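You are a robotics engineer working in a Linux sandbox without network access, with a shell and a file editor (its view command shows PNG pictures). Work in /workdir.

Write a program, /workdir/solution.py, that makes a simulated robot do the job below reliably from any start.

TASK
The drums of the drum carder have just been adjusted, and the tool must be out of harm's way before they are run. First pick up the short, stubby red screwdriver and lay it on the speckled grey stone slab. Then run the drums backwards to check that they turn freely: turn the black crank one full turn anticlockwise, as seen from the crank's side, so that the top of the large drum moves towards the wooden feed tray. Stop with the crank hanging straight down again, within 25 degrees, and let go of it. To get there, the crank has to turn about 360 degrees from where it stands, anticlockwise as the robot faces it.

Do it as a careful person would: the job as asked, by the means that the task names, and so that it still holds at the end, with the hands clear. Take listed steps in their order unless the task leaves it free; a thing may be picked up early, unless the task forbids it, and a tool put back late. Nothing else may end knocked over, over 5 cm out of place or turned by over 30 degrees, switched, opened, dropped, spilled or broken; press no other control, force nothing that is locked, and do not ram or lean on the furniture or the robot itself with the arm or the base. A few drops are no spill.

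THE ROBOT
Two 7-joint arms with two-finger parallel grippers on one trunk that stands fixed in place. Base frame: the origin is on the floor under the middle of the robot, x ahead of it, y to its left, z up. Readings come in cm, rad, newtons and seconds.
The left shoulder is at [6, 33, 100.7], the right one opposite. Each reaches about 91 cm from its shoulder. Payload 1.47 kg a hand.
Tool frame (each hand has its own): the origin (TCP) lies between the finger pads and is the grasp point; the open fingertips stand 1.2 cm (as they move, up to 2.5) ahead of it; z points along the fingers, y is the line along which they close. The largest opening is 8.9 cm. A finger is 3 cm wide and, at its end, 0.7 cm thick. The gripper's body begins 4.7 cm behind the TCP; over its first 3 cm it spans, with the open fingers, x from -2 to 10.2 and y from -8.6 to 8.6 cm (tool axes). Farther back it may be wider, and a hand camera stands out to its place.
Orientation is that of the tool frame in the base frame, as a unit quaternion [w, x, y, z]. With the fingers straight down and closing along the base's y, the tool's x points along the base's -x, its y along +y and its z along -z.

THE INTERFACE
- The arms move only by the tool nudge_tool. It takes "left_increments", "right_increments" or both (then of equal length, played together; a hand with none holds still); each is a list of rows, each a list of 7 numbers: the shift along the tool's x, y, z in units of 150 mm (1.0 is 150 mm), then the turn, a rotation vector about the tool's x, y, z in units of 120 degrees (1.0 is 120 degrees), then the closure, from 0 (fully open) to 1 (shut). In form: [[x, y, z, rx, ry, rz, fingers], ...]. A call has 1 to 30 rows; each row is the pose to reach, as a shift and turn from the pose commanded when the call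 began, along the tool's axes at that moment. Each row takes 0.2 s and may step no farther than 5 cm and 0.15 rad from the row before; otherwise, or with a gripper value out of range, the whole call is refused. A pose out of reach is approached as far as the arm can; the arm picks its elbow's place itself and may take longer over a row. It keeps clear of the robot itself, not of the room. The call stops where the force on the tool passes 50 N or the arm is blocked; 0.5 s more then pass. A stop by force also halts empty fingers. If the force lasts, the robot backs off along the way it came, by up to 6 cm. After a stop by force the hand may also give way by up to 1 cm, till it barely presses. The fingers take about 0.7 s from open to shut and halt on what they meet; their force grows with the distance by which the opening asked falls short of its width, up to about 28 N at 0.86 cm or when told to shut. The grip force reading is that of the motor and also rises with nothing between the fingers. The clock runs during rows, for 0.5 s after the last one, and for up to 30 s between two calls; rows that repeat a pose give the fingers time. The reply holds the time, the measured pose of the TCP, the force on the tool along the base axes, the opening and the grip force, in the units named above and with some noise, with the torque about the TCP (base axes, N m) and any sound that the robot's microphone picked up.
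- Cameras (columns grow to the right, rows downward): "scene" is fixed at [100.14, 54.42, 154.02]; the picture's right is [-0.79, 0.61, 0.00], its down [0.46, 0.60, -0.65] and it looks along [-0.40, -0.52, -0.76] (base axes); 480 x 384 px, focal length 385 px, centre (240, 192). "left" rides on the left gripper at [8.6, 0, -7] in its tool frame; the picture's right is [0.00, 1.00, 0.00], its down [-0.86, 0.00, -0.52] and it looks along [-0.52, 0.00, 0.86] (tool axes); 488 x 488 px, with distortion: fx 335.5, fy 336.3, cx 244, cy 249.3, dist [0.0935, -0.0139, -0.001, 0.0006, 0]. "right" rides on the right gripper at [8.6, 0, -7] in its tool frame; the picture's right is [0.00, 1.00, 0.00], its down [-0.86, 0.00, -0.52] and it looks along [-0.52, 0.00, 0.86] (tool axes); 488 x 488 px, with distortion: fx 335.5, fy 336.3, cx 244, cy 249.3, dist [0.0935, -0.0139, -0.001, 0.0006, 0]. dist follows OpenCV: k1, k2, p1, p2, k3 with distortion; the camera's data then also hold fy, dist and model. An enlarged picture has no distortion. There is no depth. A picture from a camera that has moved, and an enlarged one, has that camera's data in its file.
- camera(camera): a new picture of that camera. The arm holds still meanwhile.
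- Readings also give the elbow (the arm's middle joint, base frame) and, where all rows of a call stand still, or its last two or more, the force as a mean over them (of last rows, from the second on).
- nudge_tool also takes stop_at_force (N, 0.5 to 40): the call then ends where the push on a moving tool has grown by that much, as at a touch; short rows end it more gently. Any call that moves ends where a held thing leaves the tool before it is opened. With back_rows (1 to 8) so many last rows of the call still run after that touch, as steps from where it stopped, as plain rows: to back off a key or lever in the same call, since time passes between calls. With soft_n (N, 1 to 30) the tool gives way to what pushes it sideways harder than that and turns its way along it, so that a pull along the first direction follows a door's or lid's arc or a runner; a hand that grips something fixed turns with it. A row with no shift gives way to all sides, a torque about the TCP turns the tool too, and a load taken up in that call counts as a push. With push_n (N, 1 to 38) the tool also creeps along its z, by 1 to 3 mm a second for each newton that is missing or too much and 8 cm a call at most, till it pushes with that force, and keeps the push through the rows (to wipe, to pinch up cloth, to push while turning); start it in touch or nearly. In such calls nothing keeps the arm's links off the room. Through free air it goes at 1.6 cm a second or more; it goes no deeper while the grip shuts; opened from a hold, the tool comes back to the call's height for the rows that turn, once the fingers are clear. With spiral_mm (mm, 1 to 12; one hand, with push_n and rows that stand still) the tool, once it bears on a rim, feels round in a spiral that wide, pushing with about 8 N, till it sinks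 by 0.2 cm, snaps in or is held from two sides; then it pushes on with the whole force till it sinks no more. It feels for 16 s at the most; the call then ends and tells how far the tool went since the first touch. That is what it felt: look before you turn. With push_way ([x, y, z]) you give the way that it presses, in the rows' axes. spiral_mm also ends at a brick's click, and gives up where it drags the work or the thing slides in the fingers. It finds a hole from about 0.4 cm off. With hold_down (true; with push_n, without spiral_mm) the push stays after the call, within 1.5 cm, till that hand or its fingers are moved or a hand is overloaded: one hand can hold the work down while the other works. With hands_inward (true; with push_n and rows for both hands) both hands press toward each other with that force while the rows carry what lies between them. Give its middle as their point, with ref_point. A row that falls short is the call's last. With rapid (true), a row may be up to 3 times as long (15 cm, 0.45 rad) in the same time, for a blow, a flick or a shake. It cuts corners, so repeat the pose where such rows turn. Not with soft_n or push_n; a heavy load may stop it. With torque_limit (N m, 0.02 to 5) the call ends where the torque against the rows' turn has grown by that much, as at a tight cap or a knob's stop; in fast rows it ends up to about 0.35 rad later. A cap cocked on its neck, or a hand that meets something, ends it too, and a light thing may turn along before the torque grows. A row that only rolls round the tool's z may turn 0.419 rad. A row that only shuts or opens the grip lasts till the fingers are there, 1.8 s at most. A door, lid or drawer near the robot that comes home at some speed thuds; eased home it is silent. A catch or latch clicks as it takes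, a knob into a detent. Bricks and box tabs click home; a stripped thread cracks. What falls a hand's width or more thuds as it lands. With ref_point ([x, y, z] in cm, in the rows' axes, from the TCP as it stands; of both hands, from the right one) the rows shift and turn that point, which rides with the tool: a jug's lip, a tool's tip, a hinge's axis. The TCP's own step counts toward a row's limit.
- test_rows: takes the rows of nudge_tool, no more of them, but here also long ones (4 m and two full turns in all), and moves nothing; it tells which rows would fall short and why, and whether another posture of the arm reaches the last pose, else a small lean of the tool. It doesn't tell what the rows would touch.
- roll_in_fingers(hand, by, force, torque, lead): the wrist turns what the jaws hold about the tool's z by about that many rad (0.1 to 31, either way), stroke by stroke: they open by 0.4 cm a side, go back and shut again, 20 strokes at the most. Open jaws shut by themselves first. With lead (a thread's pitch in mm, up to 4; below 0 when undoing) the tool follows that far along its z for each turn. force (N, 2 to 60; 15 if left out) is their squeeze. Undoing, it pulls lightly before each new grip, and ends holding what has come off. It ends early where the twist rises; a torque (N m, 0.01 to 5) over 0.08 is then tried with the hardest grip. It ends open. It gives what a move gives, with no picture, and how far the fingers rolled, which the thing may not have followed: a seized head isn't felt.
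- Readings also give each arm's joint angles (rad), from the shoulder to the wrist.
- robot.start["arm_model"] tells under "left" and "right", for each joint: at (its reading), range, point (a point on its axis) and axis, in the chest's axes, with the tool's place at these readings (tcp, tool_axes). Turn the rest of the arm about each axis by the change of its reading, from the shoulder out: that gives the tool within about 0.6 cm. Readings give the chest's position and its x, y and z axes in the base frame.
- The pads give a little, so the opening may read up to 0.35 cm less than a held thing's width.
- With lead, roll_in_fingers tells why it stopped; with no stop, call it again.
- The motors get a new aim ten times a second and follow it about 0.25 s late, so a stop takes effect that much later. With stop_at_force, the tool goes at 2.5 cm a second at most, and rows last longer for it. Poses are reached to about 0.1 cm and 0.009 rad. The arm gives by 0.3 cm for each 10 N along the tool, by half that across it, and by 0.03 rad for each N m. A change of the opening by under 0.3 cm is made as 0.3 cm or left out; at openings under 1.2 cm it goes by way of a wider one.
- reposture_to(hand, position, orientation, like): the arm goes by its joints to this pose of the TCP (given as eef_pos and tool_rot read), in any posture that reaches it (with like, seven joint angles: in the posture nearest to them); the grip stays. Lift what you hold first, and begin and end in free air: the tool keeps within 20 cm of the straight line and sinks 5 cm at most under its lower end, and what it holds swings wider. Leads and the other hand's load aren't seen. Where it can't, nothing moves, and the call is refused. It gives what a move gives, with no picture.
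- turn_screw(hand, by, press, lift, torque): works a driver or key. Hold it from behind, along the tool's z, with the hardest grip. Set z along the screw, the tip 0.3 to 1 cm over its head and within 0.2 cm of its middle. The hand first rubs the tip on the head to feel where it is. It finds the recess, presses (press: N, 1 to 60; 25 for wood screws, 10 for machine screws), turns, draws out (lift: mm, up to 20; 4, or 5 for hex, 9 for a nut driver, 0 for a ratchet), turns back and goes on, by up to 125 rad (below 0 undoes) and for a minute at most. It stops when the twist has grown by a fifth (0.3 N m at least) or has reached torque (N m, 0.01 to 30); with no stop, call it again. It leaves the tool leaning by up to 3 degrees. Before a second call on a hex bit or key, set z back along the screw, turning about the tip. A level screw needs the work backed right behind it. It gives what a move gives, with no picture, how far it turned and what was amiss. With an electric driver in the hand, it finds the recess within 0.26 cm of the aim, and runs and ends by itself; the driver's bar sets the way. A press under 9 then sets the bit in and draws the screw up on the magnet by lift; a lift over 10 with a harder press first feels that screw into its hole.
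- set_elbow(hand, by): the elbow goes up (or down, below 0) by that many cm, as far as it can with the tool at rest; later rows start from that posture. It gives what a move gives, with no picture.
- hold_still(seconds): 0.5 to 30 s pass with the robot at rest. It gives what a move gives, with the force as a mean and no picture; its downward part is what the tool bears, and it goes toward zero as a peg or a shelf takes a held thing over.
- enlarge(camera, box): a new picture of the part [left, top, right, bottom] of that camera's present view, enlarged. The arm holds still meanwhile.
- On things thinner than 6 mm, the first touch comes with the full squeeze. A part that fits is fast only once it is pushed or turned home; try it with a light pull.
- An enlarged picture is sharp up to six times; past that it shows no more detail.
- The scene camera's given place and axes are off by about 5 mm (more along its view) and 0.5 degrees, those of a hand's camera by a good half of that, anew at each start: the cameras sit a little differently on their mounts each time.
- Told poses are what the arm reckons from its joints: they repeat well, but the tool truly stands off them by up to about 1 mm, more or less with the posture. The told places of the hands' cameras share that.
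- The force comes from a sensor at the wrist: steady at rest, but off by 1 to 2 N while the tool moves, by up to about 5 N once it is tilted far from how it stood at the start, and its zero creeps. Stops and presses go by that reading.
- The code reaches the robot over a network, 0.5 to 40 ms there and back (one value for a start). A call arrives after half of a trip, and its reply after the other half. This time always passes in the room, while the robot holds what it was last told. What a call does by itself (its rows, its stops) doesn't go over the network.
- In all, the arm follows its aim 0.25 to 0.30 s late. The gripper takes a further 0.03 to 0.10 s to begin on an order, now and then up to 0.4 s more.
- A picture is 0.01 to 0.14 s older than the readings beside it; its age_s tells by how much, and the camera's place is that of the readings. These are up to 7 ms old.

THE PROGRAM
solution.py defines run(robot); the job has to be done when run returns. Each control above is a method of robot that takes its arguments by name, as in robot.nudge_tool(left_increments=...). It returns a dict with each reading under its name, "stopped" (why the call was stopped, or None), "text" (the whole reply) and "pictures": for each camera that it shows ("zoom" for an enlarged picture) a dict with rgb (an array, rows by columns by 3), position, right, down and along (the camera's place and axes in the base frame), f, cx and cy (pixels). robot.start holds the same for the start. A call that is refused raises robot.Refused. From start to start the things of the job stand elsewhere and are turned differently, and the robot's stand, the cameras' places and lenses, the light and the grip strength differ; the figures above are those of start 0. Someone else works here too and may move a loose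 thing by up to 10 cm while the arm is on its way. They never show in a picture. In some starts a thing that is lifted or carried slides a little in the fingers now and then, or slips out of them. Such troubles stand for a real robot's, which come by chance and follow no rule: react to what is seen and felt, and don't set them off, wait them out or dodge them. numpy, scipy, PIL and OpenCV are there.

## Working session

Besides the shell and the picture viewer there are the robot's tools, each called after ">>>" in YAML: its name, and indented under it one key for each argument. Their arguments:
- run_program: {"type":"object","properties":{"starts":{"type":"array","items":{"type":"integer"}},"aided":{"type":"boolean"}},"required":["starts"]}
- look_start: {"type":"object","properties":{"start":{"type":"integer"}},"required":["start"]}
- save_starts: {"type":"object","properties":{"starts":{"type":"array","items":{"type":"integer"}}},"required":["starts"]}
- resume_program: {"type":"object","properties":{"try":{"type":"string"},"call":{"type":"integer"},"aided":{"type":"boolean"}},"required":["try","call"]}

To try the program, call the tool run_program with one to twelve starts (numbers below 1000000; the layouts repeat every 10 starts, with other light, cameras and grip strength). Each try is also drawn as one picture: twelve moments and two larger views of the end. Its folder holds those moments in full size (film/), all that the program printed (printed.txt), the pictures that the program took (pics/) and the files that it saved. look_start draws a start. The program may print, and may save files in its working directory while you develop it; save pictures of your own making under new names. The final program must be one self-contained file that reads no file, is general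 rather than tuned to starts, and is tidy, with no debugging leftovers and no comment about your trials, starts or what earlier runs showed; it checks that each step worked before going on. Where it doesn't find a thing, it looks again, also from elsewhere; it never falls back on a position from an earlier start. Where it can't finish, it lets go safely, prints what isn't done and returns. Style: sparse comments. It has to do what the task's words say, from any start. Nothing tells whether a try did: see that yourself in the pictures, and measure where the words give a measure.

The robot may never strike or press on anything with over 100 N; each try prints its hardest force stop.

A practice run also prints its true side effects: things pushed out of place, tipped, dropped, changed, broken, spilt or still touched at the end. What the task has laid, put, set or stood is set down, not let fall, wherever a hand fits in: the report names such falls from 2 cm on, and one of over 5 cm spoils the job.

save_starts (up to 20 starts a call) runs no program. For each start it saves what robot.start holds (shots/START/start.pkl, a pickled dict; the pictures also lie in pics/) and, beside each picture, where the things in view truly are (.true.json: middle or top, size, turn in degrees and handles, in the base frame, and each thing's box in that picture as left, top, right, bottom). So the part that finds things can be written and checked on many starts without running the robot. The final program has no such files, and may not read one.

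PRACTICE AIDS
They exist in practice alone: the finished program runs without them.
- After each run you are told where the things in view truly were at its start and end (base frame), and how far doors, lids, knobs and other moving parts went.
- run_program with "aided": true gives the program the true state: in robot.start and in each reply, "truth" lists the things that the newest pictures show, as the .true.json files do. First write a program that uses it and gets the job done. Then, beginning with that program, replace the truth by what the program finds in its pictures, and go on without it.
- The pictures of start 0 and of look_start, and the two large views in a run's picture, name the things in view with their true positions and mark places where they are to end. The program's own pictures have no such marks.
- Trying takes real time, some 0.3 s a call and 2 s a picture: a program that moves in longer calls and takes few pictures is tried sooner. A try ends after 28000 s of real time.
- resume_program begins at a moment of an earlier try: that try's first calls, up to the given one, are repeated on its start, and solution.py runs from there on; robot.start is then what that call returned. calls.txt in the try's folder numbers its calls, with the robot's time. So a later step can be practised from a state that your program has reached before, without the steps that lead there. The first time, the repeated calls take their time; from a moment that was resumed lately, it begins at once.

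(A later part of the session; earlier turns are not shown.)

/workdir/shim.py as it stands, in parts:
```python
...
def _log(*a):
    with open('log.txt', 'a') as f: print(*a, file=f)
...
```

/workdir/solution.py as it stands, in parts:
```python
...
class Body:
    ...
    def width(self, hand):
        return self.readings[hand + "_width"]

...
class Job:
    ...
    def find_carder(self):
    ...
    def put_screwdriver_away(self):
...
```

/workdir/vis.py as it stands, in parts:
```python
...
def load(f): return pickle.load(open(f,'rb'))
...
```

```bash
cd /workdir && for d in runs/028_*; do echo "$d printed: [$(cat $d/printed.txt)]"; done; ls runs/028_start7333 runs/028_start7333/pics | head -120; cat runs/028_start7333/calls.txt | awk '{printf "%s:%s:%s ", $1,$2,substr($4,1,3)} END {print ""}'
```

```text
runs/028_start7000 printed: []
runs/028_start7111 printed: []
runs/028_start7222 printed: []
runs/028_start7333 printed: []
runs/028_start7444 printed: []
runs/028_start7555 printed: []
runs/028_start7666 printed: []
runs/028_start7777 printed: []
runs/028_start7888 printed: []
runs/028_start7999 printed: []
runs/028_start8046 printed: []
runs/028_start8159 printed: []
runs/028_start7333:
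calls.txt
film
film.png
pics
printed.txt
solution.py

runs/028_start7333/pics:
000_left.json
000_left.png
000_right.json
000_right.png
000_scene.json
000_scene.png
008_left.json
008_left.png
012_left.json
012_left.png
014_left.json
014_left.png
017_left.json
017_left.png
025_left.json
025_left.png
029_left.json
029_left.png
031_left.json
031_left.png
034_left.json
034_left.png
036_left.json
036_left.png
039_left.json
039_left.png
041_left.json
041_left.png
043_left.json
043_left.png
046_left.json
046_left.png
048_left.json
048_left.png
050_left.json
050_left.png
053_left.json
053_left.png
055_left.json
055_left.png
057_left.json
057_left.png
060_left.json
060_left.png
063_left.json
063_left.png
075_left.json
075_left.png
076_scene.json
076_scene.png
078_left.json
078_left.png
090_left.json
090_left.png
093_left.json
093_left.png
096_left.json
096_left.png
098_left.json
098_left.png
106_left.json
106_left.png
108_left.json
108_left.png
111_left.json
111_left.png
113_left.json
113_left.png
121_left.json
121_left.png
123_left.json
123_left.png
126_left.json
126_left.png
128_left.json
128_left.png
132_left.json
132_left.png
135_left.json
135_left.png
138_left.json
138_left.png
141_left.json
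141_left.png
146_right.json
146_right.png
167_right.json
167_right.png
1:2.5:nud 2:5.9:rep 3:7.2:nud 4:10.7:rep 5:14.2:nud 6:14.2:cam 7:21.4:nud 8:22.9:nud 9:22.9:cam 10:25.5:nud 11:25.6:cam 12:27.2:nud 13:27.2:cam 14:28.8:nud 15:30.1:nud 16:32.7:nud 17:34.1:nud 18:35.6:nud 19:37.3:nud 20:37.4:cam 21:42.0:nud 22:43.8:nud 23:43.8:cam 24:46.6:nud 25:46.6:cam 26:48.3:nud 27:48.4:cam 28:49.9:nud 29:49.9:cam 30:54.3:nud 31:54.3:cam 32:57.2:nud 33:57.2:cam 34:58.8:nud 35:58.8:cam 36:63.1:nud 37:63.2:cam 38:65.9:nud 39:65.9:cam 40:67.8:nud 41:67.8:cam 42:69.5:nud 43:69.5:cam 44:73.5:nud 45:73.6:cam 46:74.5:nud 47:74.5:cam 48:79.0:nud 49:79.0:cam 50:80.0:nud 51:80.0:cam 52:86.2:nud 53:89.3:nud 54:92.2:nud 55:93.6:nud 56:96.7:nud 57:98.0:nud 58:99.1:nud 59:102.3:nud 60:102.3:cam 61:102.3:cam 62:103.5:nud 63:103.5:cam 64:109.3:nud 65:112.4:nud 66:114.3:nud 67:117.4:nud 68:120.4:nud 69:121.7:nud 70:122.9:nud 71:124.9:nud 72:124.9:cam 73:129.3:nud 74:130.8:nud 75:130.9:cam 76:133.5:nud 77:133.5:cam 78:135.1:nud 79:135.1:cam 80:136.7:nud 81:138.0:nud 82:138.5:nud 83:139.8:nud 84:141.4:nud 85:142.9:nud 86:142.9:cam 87:146.8:nud 88:146.8:cam 89:149.6:nud 90:149.6:cam 91:151.2:nud 92:151.3:cam 93:152.9:nud 94:153.8:nud 95:155.4:nud 96:156.7:nud 97:158.3:nud 98:160.0:nud 99:160.0:cam 100:164.1:nud 101:164.1:cam 102:167.0:nud 103:167.0:cam 104:168.4:nud 105:168.4:cam 106:170.0:nud 107:171.1:nud 108:174.9:nud 109:175.0:cam 110:176.6:nud 111:176.6:cam 112:178.3:nud 113:179.7:nud 114:179.7:cam 115:181.2:nud 116:183.0:nud 117:183.0:cam 118:185.4:nud 119:188.3:nud 120:192.0:nud 121:192.1:cam 122:197.3:nud 123:198.8:nud 124:200.3:nud 125:202.1:nud 126:203.8:nud 127:207.6:nud 128:211.4:nud 129:215.1:nud 130:218.9:nud 131:222.7:nud 132:226.5:nud 133:230.2:nud 134:234.0:nud 135:235.7:nud 136:237.7:nud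 137:239.2:nud 138:239.2:cam 139:242.2:nud 140:245.1:nud 
```

View /workdir/runs/028_start7333/film.png

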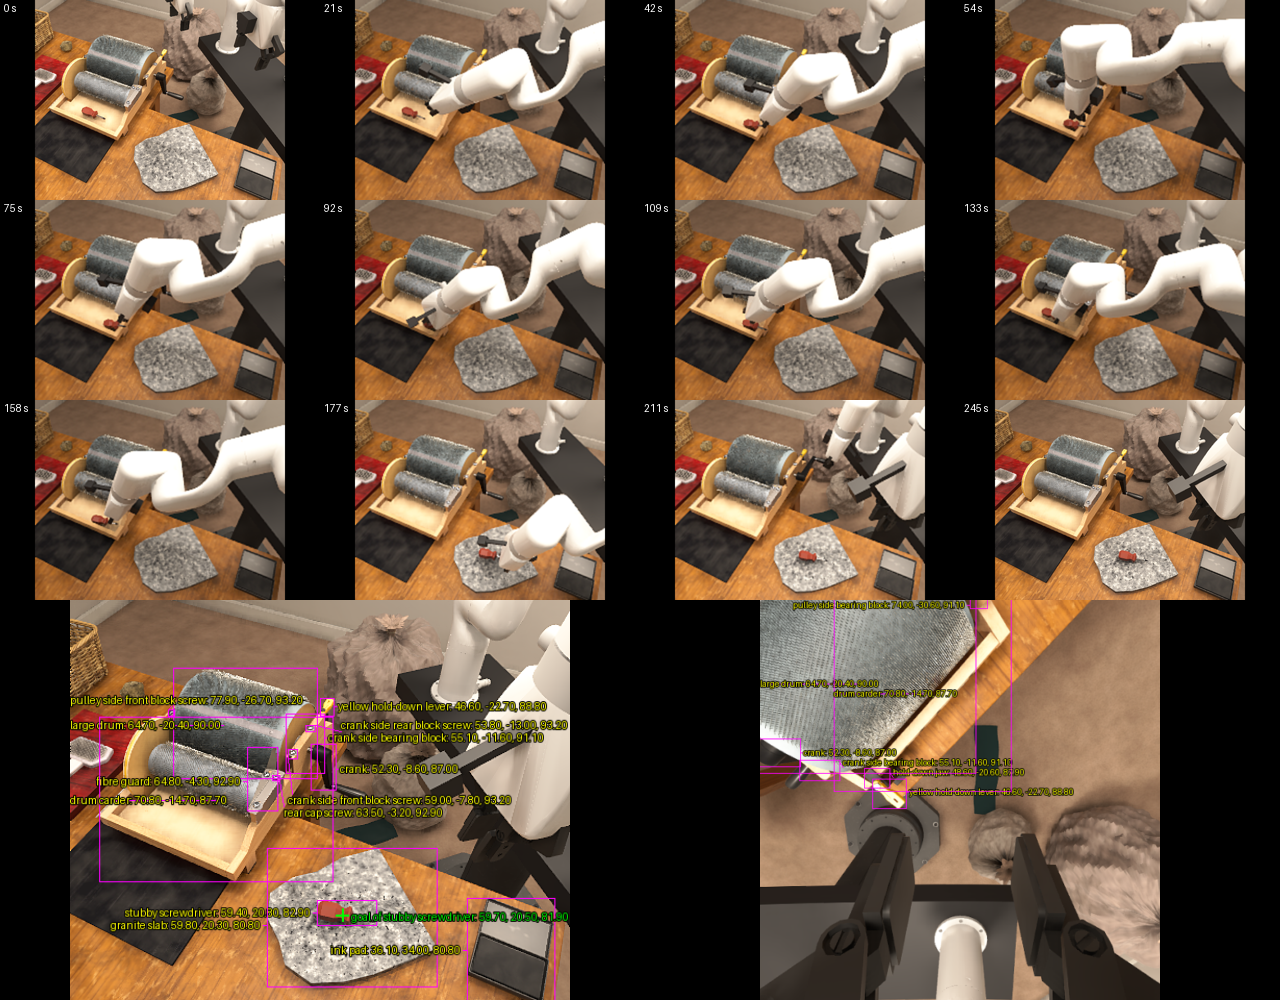

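```bash
cd /workdir && cat > sheet.py <<'E'
import sys,glob,cv2,numpy as np,os
d=sys.argv[1]; out=sys.argv[2]
fs=sorted(glob.glob(d+'/pics/*_left.png'))[1:]
ims=[]
for f in fs:
    im=cv2.resize(cv2.imread(f),(240,240),interpolation=cv2.INTER_AREA)
    cv2.putText(im,os.path.basename(f)[:3],(4,18),0,0.6,(0,255,255),2)
    ims.append(im)
n=7
while len(ims)%n: ims.append(0*ims[0])
cv2.imwrite(out,np.vstack([np.hstack(ims[i:i+n]) for i in range(0,len(ims),n)]))
E
python3 sheet.py runs/028_start7333 v/s7333.png; for s in 7000 7888 7999 8159 7666; do python3 sheet.py runs/028_start$s v/s$s.png; done; python3 - <<'E'
import cv2,numpy as np
cv2.imwrite('/workdir/v/s_rest.png',np.vstack([cv2.imread(f'/workdir/v/s{s}.png') for s in (7000,7888,7999,8159)]))
E
```

```text
(no output)
```

View /workdir/v/s7333.png

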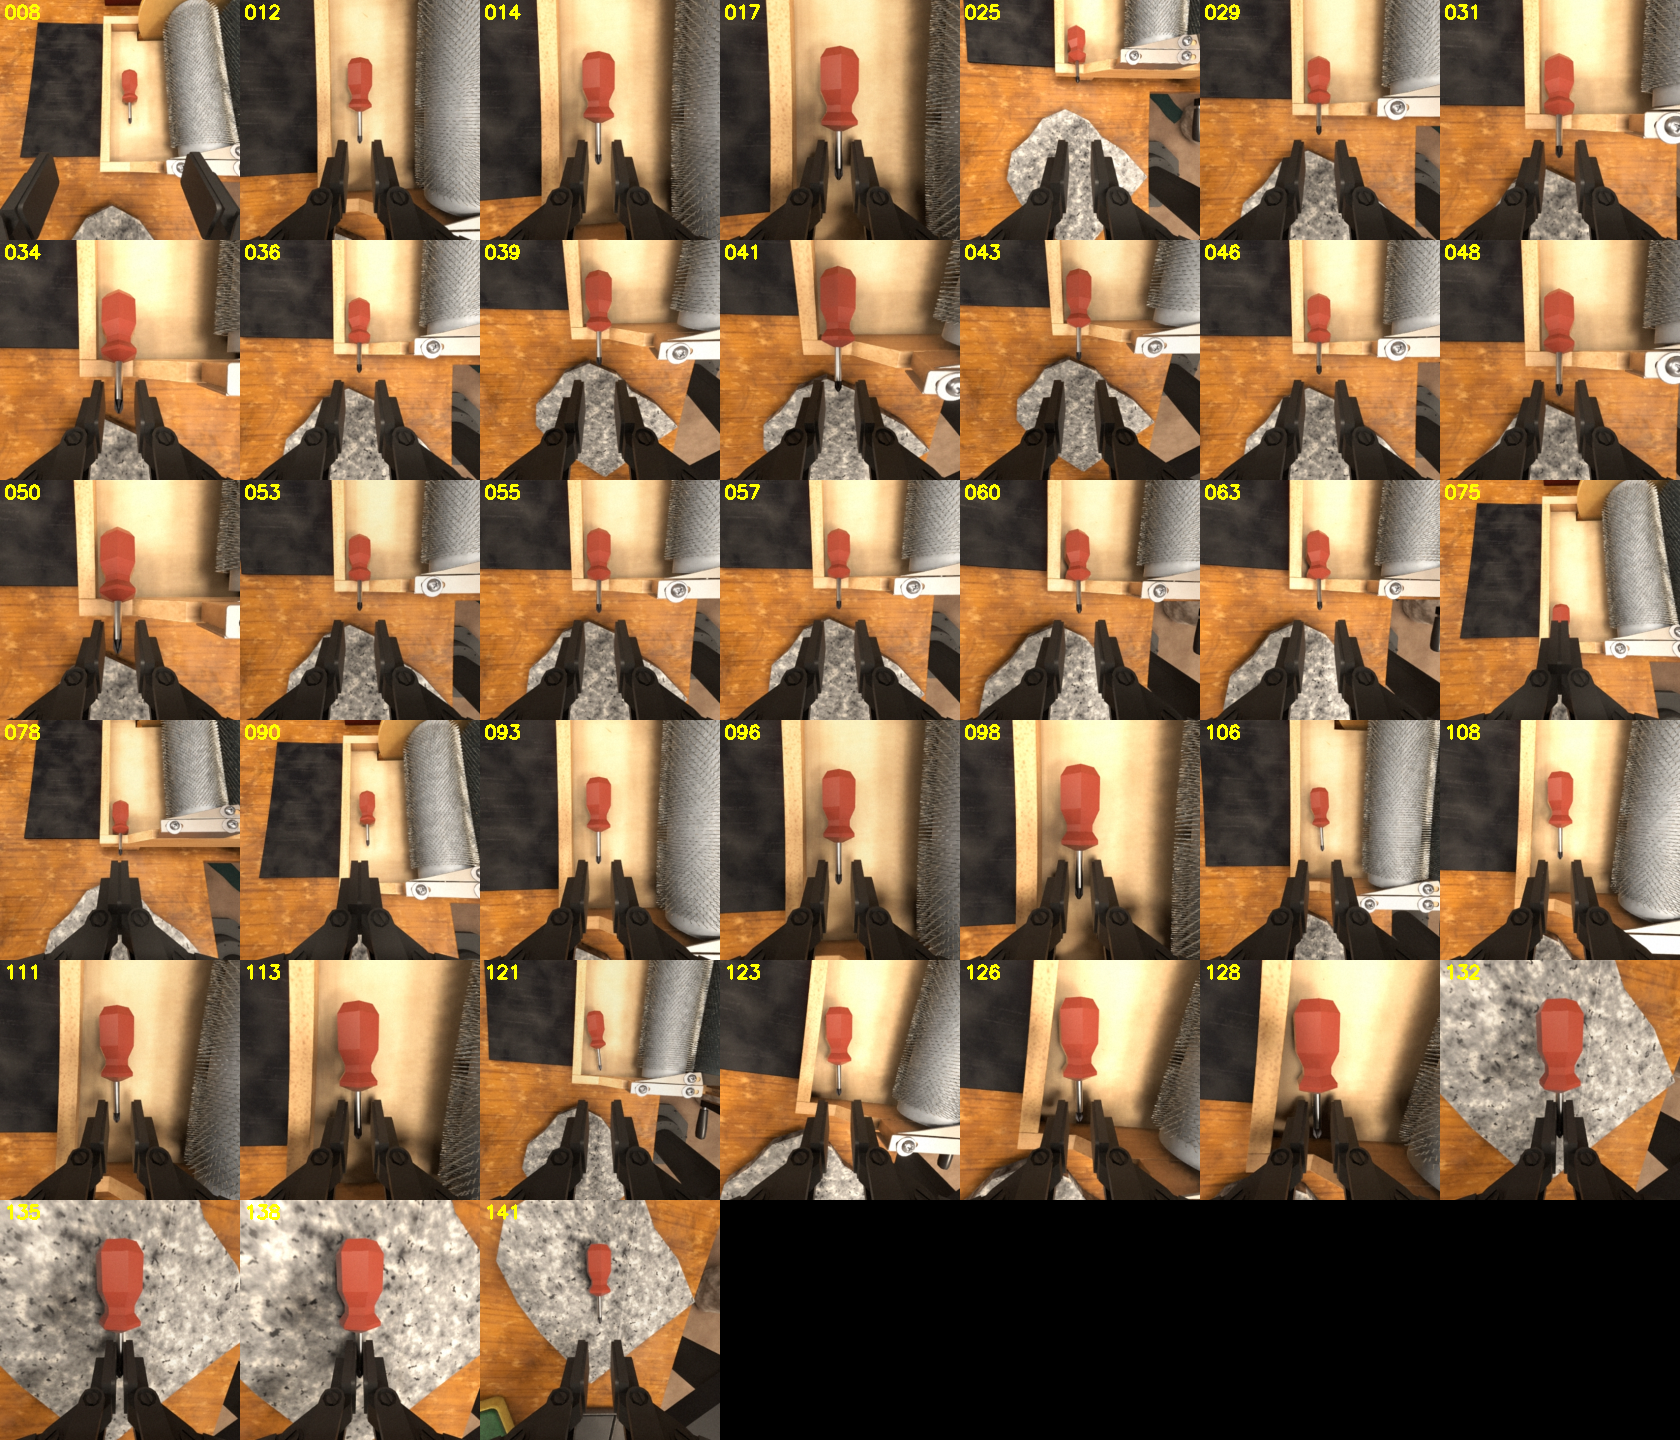

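View /workdir/v/s_rest.png

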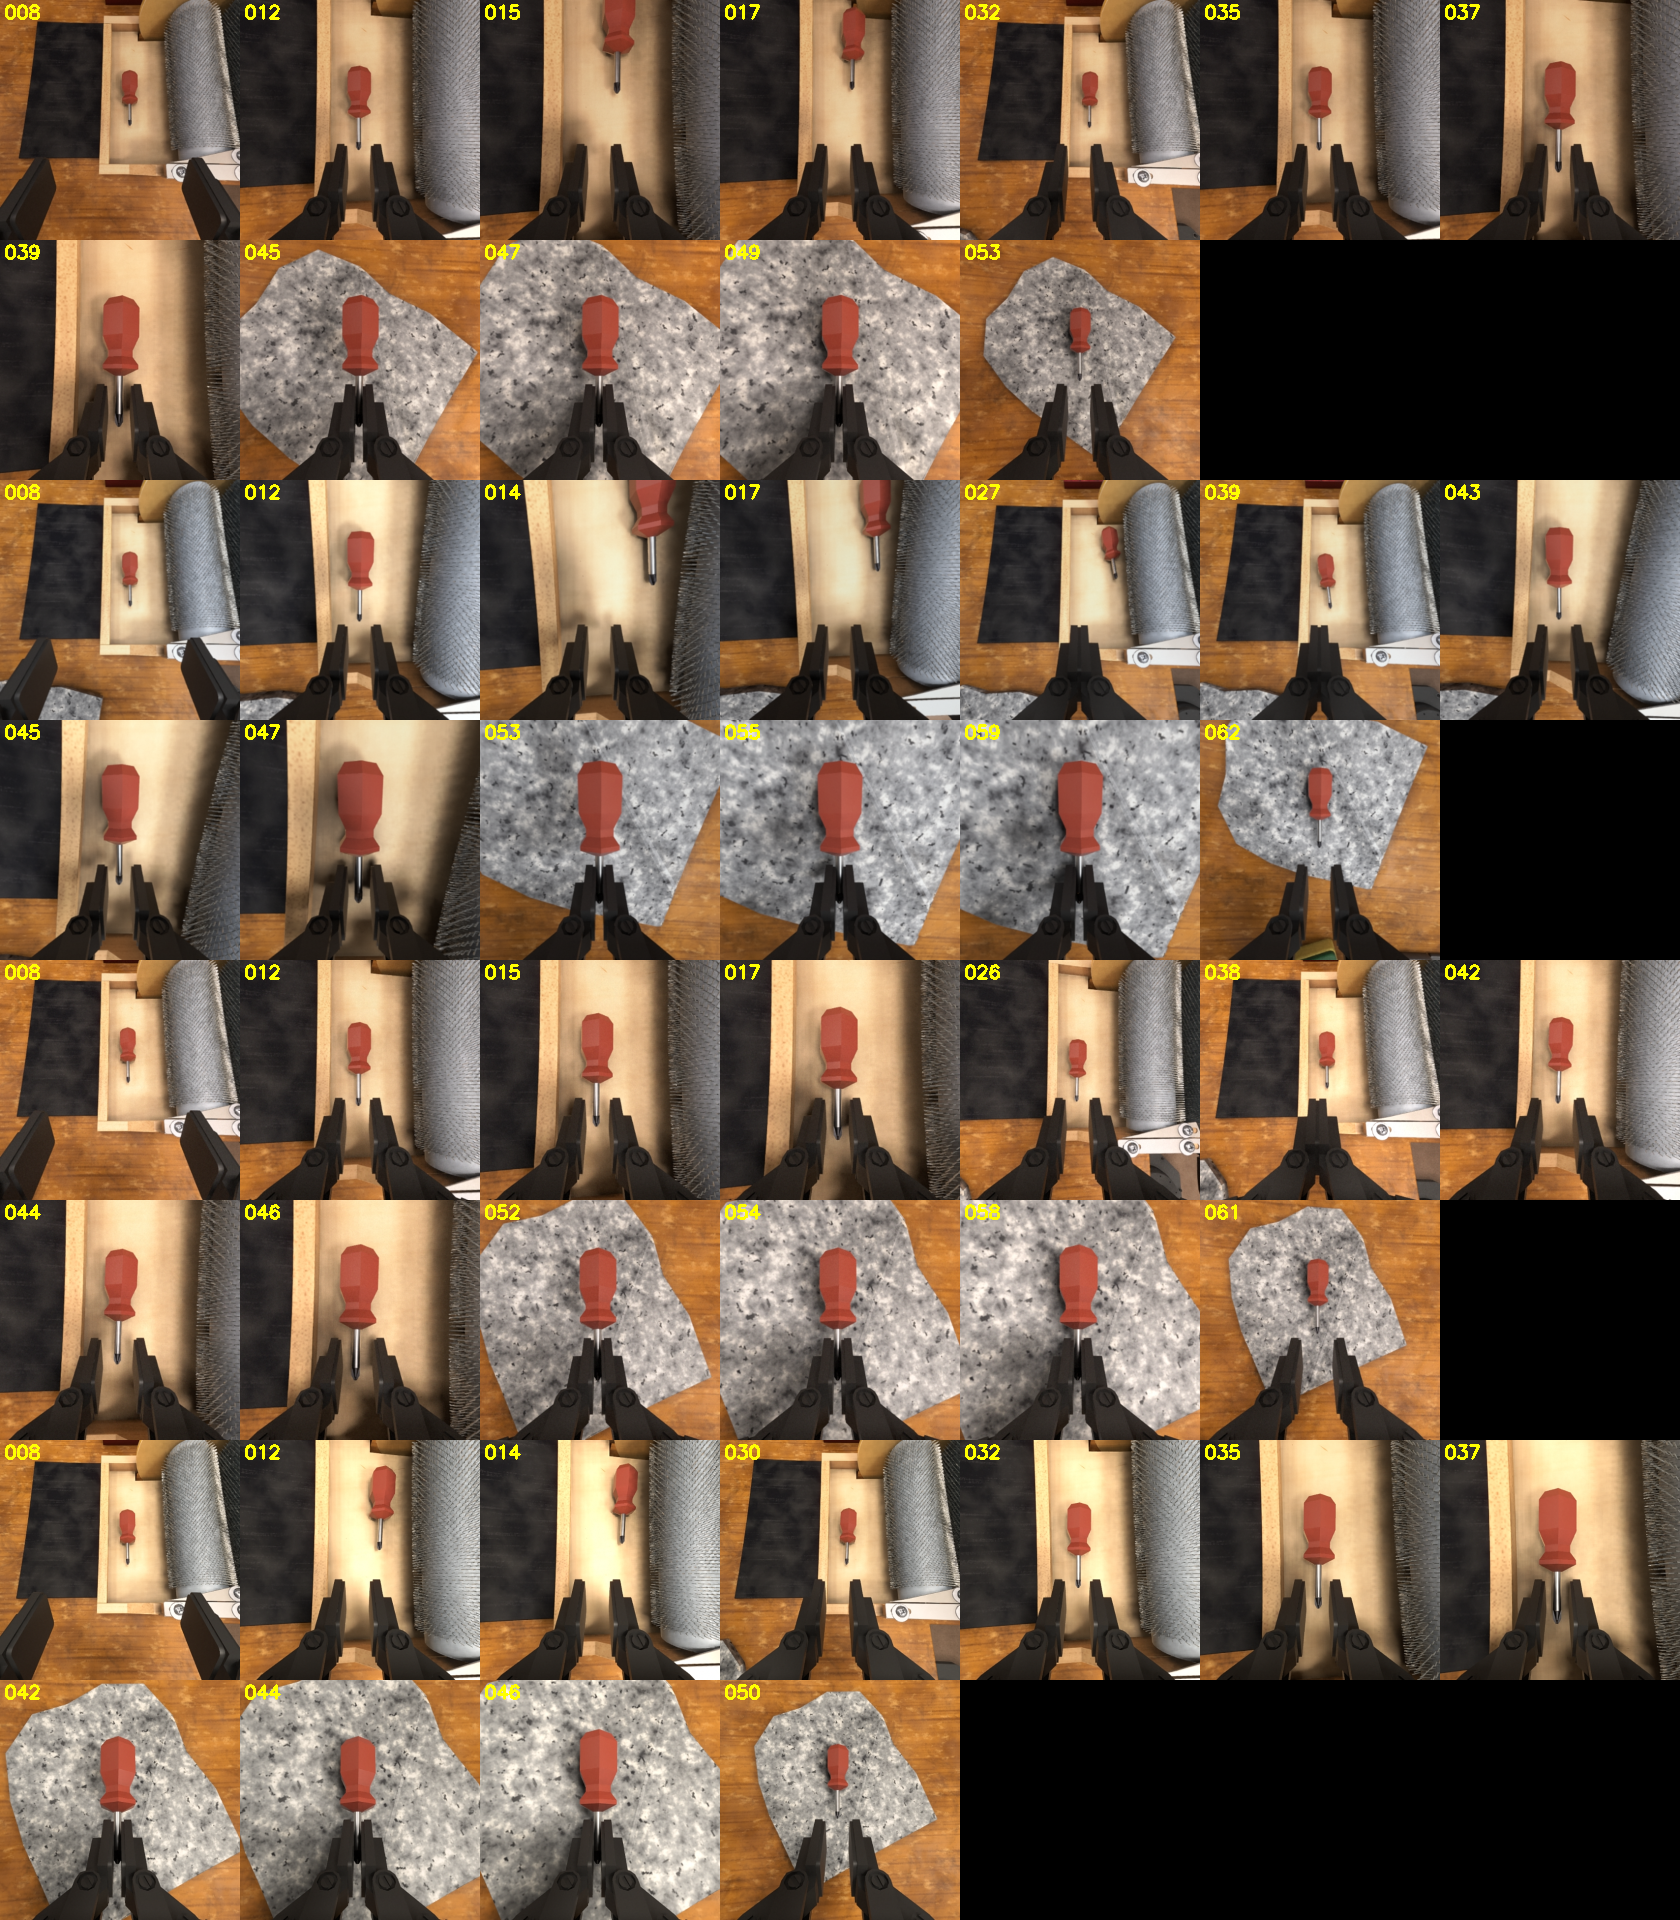

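```bash
cd /workdir && cat shim.py && cat build.py && cat summ.py
```

```text
import functools, pickle, time, traceback
np.set_printoptions(precision=2, suppress=True, linewidth=200)
def _log(*a):
    with open('log.txt', 'a') as f: print(*a, file=f)
def _s(x):
    if isinstance(x, Grasp): return f'G[{x.pinch.stretch[0]:.1f} w{x.pinch.opening} s{x.pinch.camera_side} {x.shape[0]:.1f} {np.degrees(x.shape[1:]).round()} hold {x.hold:.2f} sc {x.score:.2f}]'
    if isinstance(x, Drag): return f'DR[{x.hand} way {x.way @ _J.carder.axes} z {x.rotation[:,2] @ _J.carder.axes} at {_J.carder.to_own(x.position)} sc {x.score:.1f}]'
    if isinstance(x, Screwdriver): return f'D[{x.centre} own {_J.carder.to_own(x.centre)} yaw {np.degrees(x.yaw):.1f} pitch {np.degrees(x.pitch):.1f}]'
    if isinstance(x, Carder): return f'C[{x.origin} {np.degrees(x.place[3]):.2f}]'
    if isinstance(x, (Ground, View, Job, Body, Arm, dict)): return '.'
    if isinstance(x, (tuple, list)): return '(' + ', '.join(map(_s, x)) + ')'
    if isinstance(x, np.ndarray) and x.ndim > 1: return '#'
    if isinstance(x, float): return f'{x:.2f}'
    return str(x)
def _wrap(owner, name, args=True):
    f = getattr(owner, name) if owner else globals()[name]
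    @functools.wraps(f)
    def g(*a, **k):
        try: r = f(*a, **k)
        except Exception as e:
            _log(name, 'RAISED', repr(e)); raise
        _log(name, _s(a) if args else '', '->', _s(r)); return r
    setattr(owner, name, g) if owner else globals().__setitem__(name, g)
for _n in ('best_fit', 'fit_handle', 'plan_grasp', 'plan_laying', 'plan_drag', 'find_crank', 'shows_handle'): _wrap(None, _n, False)
for _n in ('slab_middle', 'carries'): _wrap(Ground, _n, False)
for _n in ('pick_up', 'lay_on_slab', 'draw_out', 'measure_crank', 'wind', 'red_spots'): _wrap(Job, _n, False)
_play, _view, _init, _run, _move = Body.play, Body.view, Job.__init__, run, Body.move
def _p(self, hand, start, positions, rotations, **o):
    r = _play(self, hand, start, positions, rotations, **o); R = self.readings
    _log(f"   {R['clock']:.1f} {hand[0]} n{len(positions)} {positions[-1]} err {np.linalg.norm(self.pose(hand)[0]-positions[-1]):.2f} w {self.width(hand)} F {R[hand+'_force']} {o.get('stop_at_force','')} q {np.array(R[hand+'_joint angles'][:3]).round(1)} {R['stopped'] or ''}")
    return r
_count = [0]
def _v(self, camera):
    o = self.robot.camera(camera=camera); picture = o['pictures'][camera]; _count[0] += 1
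    T = {t['name']: t for t in o.get('truth') or []}
    _log('view', _count[0], camera, *[f"TRUE {n[:6]} {T[n]['centre']} yaw {T[n].get('yaw')} tilt {T[n].get('tilt')}" for n in ('stubby screwdriver', 'granite slab') if n in T])
    pickle.dump({'pic': picture, 'cam': camera, 'last': {k: v for k, v in self.readings.items() if k != 'pictures'}, 'truth': o.get('truth'),
                 'place': _J.carder and _J.carder.place, 'mounts': _J.mounts}, open(f'v{_count[0]:02d}.pkl', 'wb'))
    return View(picture, camera, self.readings) if camera in HANDS else View(picture)
def _i(self, robot):
    global _J
    _J = self; _init(self, robot)
def _m(self, hand, position, rotation, lift=(0, 0), step=3.5, **o):
    if any(lift): _log('   lift', lift)
    return _move(self, hand, position, rotation, lift, step, **o)
Body.play, Body.view, Job.__init__, Body.move = _p, _v, _i, _m
def run(robot):
    try: _run(robot)
    except Exception:
        _log(traceback.format_exc()); raise
import sys
out=open('p_vision.py').read().rstrip('\n')+'\n'
for n in ('p_driver.py','p_plan.py','p_job.py'):
    out+='\n\n'+open(n).read().split('# ---\n',1)[1].strip('\n')+'\n'
if 'dev' in sys.argv: out+=open('shim.py').read()
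open('solution.py','w').write(out)
print(out.count('\n'),'lines')
import sys,glob,re
for d in sorted(glob.glob(f'runs/{sys.argv[1]}_start*')):
    L=open(d+'/log.txt').read().splitlines(); out=[]; last=None; slab=None
    for l in L:
        m=re.search(r'TRUE granit \[([^\]]*)\]',l)
        if m and m[1]!=slab: slab=m[1]; out.append(f'slab({slab[:-6]})')
        if l.startswith('fit_handle') and 'own' in l: last=re.sub(' +',' ',re.search(r'own \[([^\]]*)\] yaw (\S+)',l).expand(r'\1 y\2'))
        if l.startswith('plan_grasp'): out.append(f'@{last} '+re.sub(' +',' ',l[15:]))
        if l.startswith(('pick_up','lay_on','draw_out')): out.append(l[:4]+(':'+l.split('RAISED')[1] if 'RAISED' in l else ':F' if 'False' in l or 'None' in l else ''))
        if l.startswith('plan_drag'): out.append(re.sub(' +',' ',l[14:].split(' z ')[0]))
        if l.startswith('carries') and 'False' in l: out.append('notcarried')
        if l.startswith('slab_middle') and 'None' in l: out.append('noslab')
        if l.startswith('red_spots'): out.append('search')
        if l.startswith('measure_crank'): out.append('crank'+l.split('->')[-1])
        if 'stopped' in l and not re.search(r'\] [34] q.*stopped.*as was asked',l): out.append('STOP['+l.split()[0]+' '+l.split('):')[1][:28]+']')
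        if 'Traceback' in l: out.append('CRASH')
    print(d[5:],' '.join(out),open(d+'/printed.txt').read()[:200].strip())
```

```bash
cd /workdir && cp solution.py solution_v3.py && for f in p_vision p_driver p_plan p_job; do cp $f.py ${f}_v3.py; done && python3 build.py dev
```

```text
1300 lines
```

>>> run_program:
  starts: [7333]
  aided: true

```text
start 7333: the program ran to its end; ended at 148 s after 74 calls; force stops 0; side effects: none; picture: runs/029_start7333/film.png
truly, at the start (base frame, cm): stubby screwdriver middle [80.3, -2.8, 85.9], turned 135.0 degrees; granite slab middle [59.8, 20.3, 80.8], turned 2.0 degrees; crank middle [52.3, -8.6, 87.0], turned to 0.0 degrees (shut 0.0, open 360.0); crank side rear block screw middle [53.8, -13.0, 93.2], turned to -0.0 degrees (shut 0.0, open 360.0); yellow hold-down lever middle [46.6, -22.7, 88.8], turned to 0.0 degrees (shut 0.0, open 90.0); hold-down jaw middle [48.6, -20.6, 87.9], slid to -0.01 (shut -0.1, open 0.2); crank side bearing block middle [55.1, -11.6, 91.1], slid to -0.08 (shut -0.2, open 0.4); crank side front block screw middle [59.0, -7.8, 93.2], turned to -0.0 degrees (shut 0.0, open 360.0); large drum middle [64.7, -20.4, 90.0], turned to 0.0 degrees (shut 0.0, open 360.0); rear cap screw middle [63.5, -3.2, 92.9], turned to -0.0 degrees (shut 0.0, open 360.0); fibre guard middle [64.8, -4.3, 92.9], slid to 0.0 (shut 0.0, open 0.8); fibre guard screw middle [64.8, -4.5, 92.8], turned to -0.0 degrees (shut 0.0, open 360.0); crank grip middle [47.5, -5.8, 79.8], turned to 0.0 degrees (shut 0.0, open 360.0); front cap screw middle [68.3, 1.7, 92.9], turned to -0.0 degrees (shut 0.0, open 360.0); drum carder middle [70.8, -14.7, 87.7], turned 135.0 degrees; small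 drum middle [75.3, -11.7, 88.9], turned to 0.0 degrees (shut 0.0, open 360.0)
truly, at the end (base frame, cm): stubby screwdriver middle [59.3, 20.7, 82.9], turned 138.0 degrees; granite slab middle [59.8, 20.3, 80.8], turned 2.0 degrees; crank middle [52.3, -8.6, 87.0], turned to -359.8 degrees (shut 0.0, open 360.0); yellow hold-down lever middle [46.6, -22.7, 88.8], turned to 0.0 degrees (shut 0.0, open 90.0); crank side rear block screw middle [53.8, -13.0, 93.2], turned to 0.0 degrees (shut 0.0, open 360.0); hold-down jaw middle [48.6, -20.6, 87.9], slid to -0.01 (shut -0.1, open 0.2); large drum middle [64.7, -20.4, 90.0], turned to -359.8 degrees (shut 0.0, open 360.0); crank side bearing block middle [55.1, -11.6, 91.1], slid to -0.08 (shut -0.2, open 0.4); pulley side bearing block middle [74.0, -30.6, 91.1], slid to 0.01 (shut -0.2, open 0.4); crank side front block screw middle [59.0, -7.8, 93.2], turned to 0.0 degrees (shut 0.0, open 360.0); pulley side front block screw middle [77.9, -26.7, 93.2], turned to 0.0 degrees (shut 0.0, open 360.0); fibre guard middle [64.8, -4.3, 92.9], slid to 0.0 (shut 0.0, open 0.8); ink pad middle [36.1, 34.0, 80.8], turned 135.0 degrees; rear cap screw middle [63.5, -3.2, 92.9], turned to 0.0 degrees (shut 0.0, open 360.0); drum carder middle [70.8, -14.7, 87.7], turned 135.0 degrees; small drum middle [75.3, -11.7, 88.9], turned to -72.0 degrees (shut 0.0, open 360.0)
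truly, parts that move: crank turns from 0 (shut) to 360 (open) degrees: 0 at the start, -359.8 to 0.1 on the way, -359.8 at the end; crank side rear block screw turns from 0 (shut) to 360 (open) degrees: -0 at the start, -0 to -0 on the way, 0 at the end; yellow hold-down lever turns from 0 (shut) to 90 (open) degrees: 0 at the start, 0 to 0 on the way, 0 at the end; hold-down jaw slides from -1 (shut) to 2 (open) mm: -0.1 at the start, -0.1 to -0.1 on the way, -0.1 at the end; crank side bearing block slides from -2 (shut) to 4 (open) mm: -0.8 at the start, -0.8 to -0.8 on the way, -0.8 at the end; crank side front block screw turns from 0 (shut) to 360 (open) degrees: -0 at the start, -0 to -0 on the way, 0 at the end; large drum turns from 0 (shut) to 360 (open) degrees: 0 at the start, -359.8 to 0.1 on the way, -359.8 at the end; rear cap screw turns from 0 (shut) to 360 (open) degrees: -0 at the start, -0 to -0 on the way, 0 at the end
```

```bash
cd /workdir && python3 summ.py 029; grep -v "^   " runs/029_start7333/log.txt | cut -c1-190 | sed -n 1,70p; cat runs/028_start7333/pics/025_left.json; sed -n 1,60p exp4.py
```

```text
029_start7333 slab(59.8, 20.3) @15.39 23.29 5.93 y315.2 G[-4.4 w1.7 s1 -2.9 [29. 6. 0.] hold 0.64 sc 6.12] pick:F @21.07 20.31 5.93 y316.6 G[-4.4 w1.7 s1 -3.1 [45. 28. -0.] hold 0.11 sc 5.16] DR[left way [-5.77 3.19 0. ] draw @17.89 22.56 5.93 y316.6 G[-4.4 w2.3 s1 -2.8 [37. 14. 0.] hold 0.31 sc 5.82] pick STOP[58.0  the held thing left the too] lay_: Slipped() @17.31 22.65 5.93 y318.3 G[-4.4 w1.7 s1 -2.8 [34. 13. -0.] hold 0.40 sc 5.86] pick lay_ crank 0.17 crank 6.46 
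best_fit  -> (C[[52.91 -8.43 80.18] -44.98], ., 0.97)
slab_middle  -> [59.19 20.74 81.78]
view 1 left TRUE stubby [80.3, -2.8, 85.9] yaw 135.0 tilt 0 TRUE granit [59.8, 20.3, 80.8] yaw 2.0 tilt 0
best_fit  -> (C[[52.84 -8.54 80.03] -44.94], ., 0.92)
fit_handle  -> (D[[80.19 -2.93 85.96] own [15.39 23.29  5.93] yaw 315.2 pitch 0.0], 0.13)
fit_handle  -> (None, inf)
plan_grasp  -> G[-4.4 w1.7 s1 -2.9 [29.  6.  0.] hold 0.64 sc 6.12]
view 2 left TRUE stubby [82.0, -8.5, 85.9] yaw 137.0 tilt 0 TRUE granit [59.8, 20.3, 80.8] yaw 2.0 tilt 0
fit_handle  -> (D[[81.8  -8.1  85.96] own [20.19 20.76  5.93] yaw 316.5 pitch 0.0], 0.23)
pick_up  -> False
view 3 left TRUE stubby [82.2, -8.9, 85.9] yaw 137.0 tilt 0 TRUE granit [59.8, 20.3, 80.8] yaw 2.0 tilt 0
fit_handle  -> (D[[82.09 -9.05 85.96] own [21.07 20.31  5.93] yaw 316.6 pitch 0.0], 0.19)
plan_grasp  -> G[-4.4 w1.7 s1 -3.1 [45. 28. -0.] hold 0.11 sc 5.16]
plan_drag  -> DR[left way [-5.77  3.19  0.  ] z [ 0.81 -0.14 -0.57] at [19.68 21.43  9.77] sc 5.2]
draw_out  -> [80.27 -2.71 85.96]
view 4 left TRUE stubby [81.5, -5.1, 85.9] yaw 137.0 tilt 0 TRUE granit [59.8, 20.3, 80.8] yaw 2.0 tilt 0
fit_handle  -> (D[[81.44 -5.21 85.96] own [17.89 22.56  5.93] yaw 316.6 pitch 0.0], 0.17)
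plan_grasp  -> G[-4.4 w2.3 s1 -2.8 [37. 14.  0.] hold 0.31 sc 5.82]
view 5 left TRUE stubby [81.5, -5.1, 85.9] yaw 137.0 tilt 0 TRUE granit [59.8, 20.3, 80.8] yaw 2.0 tilt 0
fit_handle  -> (D[[81.41 -5.25 85.96] own [17.9  22.51  5.93] yaw 317.2 pitch 0.0], 0.29)
view 6 left TRUE stubby [81.5, -5.1, 85.9] yaw 137.0 tilt 0 TRUE granit [59.8, 20.3, 80.8] yaw 2.0 tilt 0
fit_handle  -> (D[[81.36 -5.19 85.96] own [17.82 22.52  5.93] yaw 317.0 pitch 0.0], 0.29)
view 7 left TRUE stubby [81.5, -5.1, 85.9] yaw 137.0 tilt 0 TRUE granit [59.8, 20.3, 80.8] yaw 2.0 tilt 0
fit_handle  -> (D[[81.39 -5.21 85.96] own [17.86 22.53  5.93] yaw 317.0 pitch 0.0], 0.27)
pick_up  -> True
lay_on_slab RAISED Slipped()
view 8 left TRUE stubby [81.2, -4.6, 85.9] yaw 138.0 tilt 0 TRUE granit [59.8, 20.3, 80.8] yaw 2.0 tilt 0
fit_handle  -> (D[[81.09 -4.73 85.96] own [17.31 22.65  5.93] yaw 318.3 pitch 0.0], 0.29)
fit_handle  -> (None, inf)
plan_grasp  -> G[-4.4 w1.7 s1 -2.8 [34. 13. -0.] hold 0.40 sc 5.86]
view 9 left TRUE stubby [81.2, -4.6, 85.9] yaw 138.0 tilt 0 TRUE granit [59.8, 20.3, 80.8] yaw 2.0 tilt 0
fit_handle  -> (D[[81.04 -4.68 85.96] own [17.23 22.66  5.93] yaw 318.4 pitch 0.0], 0.31)
view 10 left TRUE stubby [81.2, -4.6, 85.9] yaw 138.0 tilt 0 TRUE granit [59.8, 20.3, 80.8] yaw 2.0 tilt 0
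fit_handle  -> (D[[81.07 -4.73 85.96] own [17.29 22.63  5.93] yaw 318.9 pitch 0.0], 0.27)
view 11 left TRUE stubby [81.2, -4.6, 85.9] yaw 138.0 tilt 0 TRUE granit [59.8, 20.3, 80.8] yaw 2.0 tilt 0
fit_handle  -> (D[[81.08 -4.73 85.96] own [17.3  22.65  5.93] yaw 318.8 pitch 0.0], 0.24)
pick_up  -> True
plan_laying  -> ([56.36 23.89 85.1 ], #, D[[59.19 20.74 83.11] own [-16.19  25.21   3.08] yaw 318.3 pitch 0.0])
view 12 left TRUE stubby [59.4, 20.8, 87.2] yaw 139.0 tilt 0 TRUE granit [59.8, 20.3, 80.8] yaw 2.0 tilt 0
slab_middle  -> [59.62 19.33 81.63]
view 13 left TRUE stubby [59.3, 20.8, 84.3] yaw 139.0 tilt 1 TRUE granit [59.8, 20.3, 80.8] yaw 2.0 tilt 0
carries  -> True
view 14 left TRUE stubby [59.3, 20.7, 82.9] yaw 138.0 tilt 0 TRUE granit [59.8, 20.3, 80.8] yaw 2.0 tilt 0
carries  -> True
lay_on_slab  -> [59.19 20.74 83.11]
view 15 left TRUE stubby [59.3, 20.7, 82.9] yaw 138.0 tilt 0 TRUE granit [59.8, 20.3, 80.8] yaw 2.0 tilt 0
fit_handle  -> (D[[59.19 20.67 82.96] own [-16.13  25.16   2.93] yaw 318.3 pitch 0.0], 0.17)
slab_middle  -> [59.35 19.85 81.63]
view 16 right TRUE stubby [59.3, 20.7, 82.9] yaw 138.0 tilt 0 TRUE granit [59.8, 20.3, 80.8] yaw 2.0 tilt 0
best_fit  -> (C[[52.91 -8.53 80.03] -44.99], ., 0.93)
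find_crank  -> 0.17
measure_crank  -> 0.17
wind  -> 6.46
view 17 right TRUE stubby [59.3, 20.7, 82.9] yaw 138.0 tilt 0 TRUE granit [59.8, 20.3, 80.8] yaw 2.0 tilt 0
find_crank  -> 0.17
measure_crank  -> 6.46
{"position": [69.32, 13.41, 113.06], "right": [-0.6992, -0.7062, 0.1116], "down": [-0.7067, 0.7063, 0.0414], "along": [-0.108, -0.05, -0.9929], "f": 335.5, "cx": 244.0, "cy": 249.3, "fy": 336.3, "dist": [0.0935, -0.0139, -0.001, 0.0006, 0], "model": "radial", "age_s": 0.05}

def run(robot):
    np.set_printoptions(precision=1, suppress=True, linewidth=200)
    job = Job(robot); job.find_carder(); job.raise_hands()
    out = open('stress.txt', 'w')
    def say(*a): print(*a, file=out, flush=True)
    B = job.body; c = job.carder; ground = Ground(View(robot.start['pictures']['scene']), c)
    q = lambda: np.array(B.readings['left_joint angles'])
    job.check_hold = lambda: None
    rp = B.reposture
    def rp2(*a): say('      reposture from', B.pose('left')[0], q()); rp(*a)
    B.reposture = rp2
    for a, b, yaw in ((23, 24.6, -4), (24.6, 23, 3), (22.3, 22.5, 0), (24.6, 24.8, 0), (23.5, 21.7, -3)):
        d = Screwdriver(c.to_base([a, b, 5.93]), np.radians(-45 + yaw))
        g = plan_grasp(B.arms['left'], d, ground, job.slab)
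        say(a, b, 'grasp', g and (np.degrees(g.shape[1:]), round(g.hold, 2)))
        if g is None or g.hold < 0.3: continue
        try:
            job.go('left', g.position + 7 * way_out(g.rotation), g.rotation, 0.6); say('   at', q())
            job.grasp = g
            p, R, laid = plan_laying(B.arms['left'], g, job.slab, c)
            t = B.readings['clock']
            job.carry(p + 4 * UP, R); say('   carried', q(), 'turn', round(np.degrees(laid.yaw - d.yaw)), 'off', (laid.centre - job.slab)[:2], 't', round(B.readings['clock'] - t, 1))
            say('   down', B.move('left', p + 0.8 * UP, R, step=0.7, stop_at_force=8), q())
            job.release(); say('   out', q())
        except Unfinished as e:
            say('   UNFINISHED', e, q(), B.readings['text'].split('\n')[-1][:200]); job.grasp = None
        job.park('left'); say('   parked', q())
```

```bash
cd /workdir && grep -l "arm_model\|start.pkl" exp*.py aided_exp.py t*.py mock*.py | head -20; sed -n 1,50p exp3.py; ls shots | head -5; ls shots | wc -l; cat p_driver.py | sed -n 1,6p
```

```text
exp1.py
exp2.py
aided_exp.py
tr.py

_state = {'dropped': False, 'lied': 0}
_carry, _fs = Job.carry, Job.find_slab
def _c(self, position, rotation):
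    if not _state['dropped']:
        _state['dropped'] = True
        B = self.body; f = np.random.default_rng().uniform(0.15, 0.95)
        load = (self.grasp.held.surface() - self.grasp.position) @ self.grasp.rotation
        mv = Body.move
        def part(s, hand, p, R, lift=(0,0), step=3.5, **o):
            P, Q = s.route(hand, p, R, lift, step); n = max(1, min(30, int(f * len(P))))
            return s.play(hand, s.pose(hand), P[:n], Q[:n])
        Body.move = part; B.travel('left', position, rotation, self.carder, load, step=2); Body.move = mv
        _log('FORCED DROP', f, self.carder.to_own(B.pose('left')[0]))
        B.set_fingers('left', 3.5); B.set_fingers('left', 0.0); self.check_hold()
    return _carry(self, position, rotation)
def _f(self, views):
    r = _fs(self, views)
    if r and _state['lied'] < 1 and self.grasp:
        _state['lied'] += 1; self.slab = self.slab + 7 * heading(np.random.default_rng().uniform(0, 6.28)); _log('LIED', self.slab)
    return r
Job.carry, Job.find_slab = _c, _f
Job.turn_crank = lambda self: None
0
1
10
11
114
102
from p_vision import *
# ---


class Screwdriver:
    """Its axis points from the tip to the end of the handle."""
```

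>>> save_starts:
  starts: [7333]

```text
shots/7333: start.pkl, pics/000_scene.true.json, pics/000_right.true.json, pics/000_left.true.json
```

```bash
cd /workdir && cat > exp5.py <<'E'

def run(robot):
    import types
    start = pickle.load(open('/workdir/shots/%d/start.pkl' % START, 'rb'))
    now = robot.start
    fake = types.SimpleNamespace(start=start)
    job = Job(fake); job.body.robot = robot
    job.find_carder()
    job.body.readings = robot.hold_still(seconds=0.5)
    job.body.opening['left'] = job.body.width('left')
    for t in job.body.robot.camera(camera='left')['truth']:
        if 'stubby' in t['name']: _log('TRUTH', t)
    try:
        job.put_screwdriver_away()
    except Exception:
        _log(traceback.format_exc())
E
python3 build.py dev && (echo "START=7333"; cat exp5.py) >> solution.py
```

```text
1300 lines
```

>>> resume_program:
  try: "runs/028_start7333"
  call: 19
  aided: true

```text
start 7333: the program ran to its end; ended at 221 s after 112 calls; force stops 0; side effects: none; picture: runs/031_start7333/film.png
truly, at the start (base frame, cm): stubby screwdriver middle [80.3, -2.8, 85.9], turned 135.0 degrees; granite slab middle [59.8, 20.3, 80.8], turned 2.0 degrees; crank middle [52.3, -8.6, 87.0], turned to 0.0 degrees (shut 0.0, open 360.0); crank side rear block screw middle [53.8, -13.0, 93.2], turned to -0.0 degrees (shut 0.0, open 360.0); yellow hold-down lever middle [46.6, -22.7, 88.8], turned to 0.0 degrees (shut 0.0, open 90.0); hold-down jaw middle [48.6, -20.6, 87.9], slid to -0.01 (shut -0.1, open 0.2); crank side bearing block middle [55.1, -11.6, 91.1], slid to -0.08 (shut -0.2, open 0.4); crank side front block screw middle [59.0, -7.8, 93.2], turned to -0.0 degrees (shut 0.0, open 360.0); large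 drum middle [64.7, -20.4, 90.0], turned to 0.0 degrees (shut 0.0, open 360.0); rear cap screw middle [63.5, -3.2, 92.9], turned to -0.0 degrees (shut 0.0, open 360.0); fibre guard middle [64.8, -4.3, 92.9], slid to 0.0 (shut 0.0, open 0.8); fibre guard screw middle [64.8, -4.5, 92.8], turned to -0.0 degrees (shut 0.0, open 360.0); crank grip middle [47.5, -5.8, 79.8], turned to 0.0 degrees (shut 0.0, open 360.0); front cap screw middle [68.3, 1.7, 92.9], turned to -0.0 degrees (shut 0.0, open 360.0); drum carder middle [70.8, -14.7, 87.7], turned 135.0 degrees; small drum middle [75.3, -11.7, 88.9], turned to 0.0 degrees (shut 0.0, open 360.0)
truly, at the end (base frame, cm): stubby screwdriver middle [59.3, 20.7, 82.9], turned 133.0 degrees; granite slab middle [59.8, 20.3, 80.8], turned 2.0 degrees; crank middle [52.3, -8.6, 87.0], turned to 0.4 degrees (shut 0.0, open 360.0); yellow hold-down lever middle [46.6, -22.7, 88.8], turned to 0.0 degrees (shut 0.0, open 90.0); crank side rear block screw middle [53.8, -13.0, 93.2], turned to 0.0 degrees (shut 0.0, open 360.0); hold-down jaw middle [48.6, -20.6, 87.9], slid to -0.01 (shut -0.1, open 0.2); large drum middle [64.7, -20.4, 90.0], turned to 0.4 degrees (shut 0.0, open 360.0); crank side bearing block middle [55.1, -11.6, 91.1], slid to -0.08 (shut -0.2, open 0.4); pulley side bearing block middle [74.0, -30.6, 91.1], slid to 0.01 (shut -0.2, open 0.4); crank side front block screw middle [59.0, -7.8, 93.2], turned to 0.0 degrees (shut 0.0, open 360.0); pulley side front block screw middle [77.9, -26.7, 93.2], turned to 0.0 degrees (shut 0.0, open 360.0); sponge middle [51.6, 46.0, 81.6]; fibre guard middle [64.8, -4.3, 92.9], slid to 0.0 (shut 0.0, open 0.8); ink pad middle [36.1, 34.0, 80.8], turned 135.0 degrees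; rear cap screw middle [63.5, -3.2, 92.9], turned to 0.0 degrees (shut 0.0, open 360.0); drum carder middle [70.8, -14.7, 87.7], turned 135.0 degrees
truly, parts that move: crank turns from 0 (shut) to 360 (open) degrees: 0 at the start, 0 to 0.4 on the way, 0.4 at the end; crank side rear block screw turns from 0 (shut) to 360 (open) degrees: -0 at the start, -0 to -0 on the way, 0 at the end; yellow hold-down lever turns from 0 (shut) to 90 (open) degrees: 0 at the start, 0 to 0 on the way, 0 at the end; hold-down jaw slides from -1 (shut) to 2 (open) mm: -0.1 at the start, -0.1 to -0.1 on the way, -0.1 at the end; crank side bearing block slides from -2 (shut) to 4 (open) mm: -0.8 at the start, -0.8 to -0.8 on the way, -0.8 at the end; crank side front block screw turns from 0 (shut) to 360 (open) degrees: -0 at the start, -0 to -0 on the way, 0 at the end; large drum turns from 0 (shut) to 360 (open) degrees: 0 at the start, 0 to 0.4 on the way, 0.4 at the end; rear cap screw turns from 0 (shut) to 360 (open) degrees: -0 at the start, -0 to -0 on the way, 0 at the end
```

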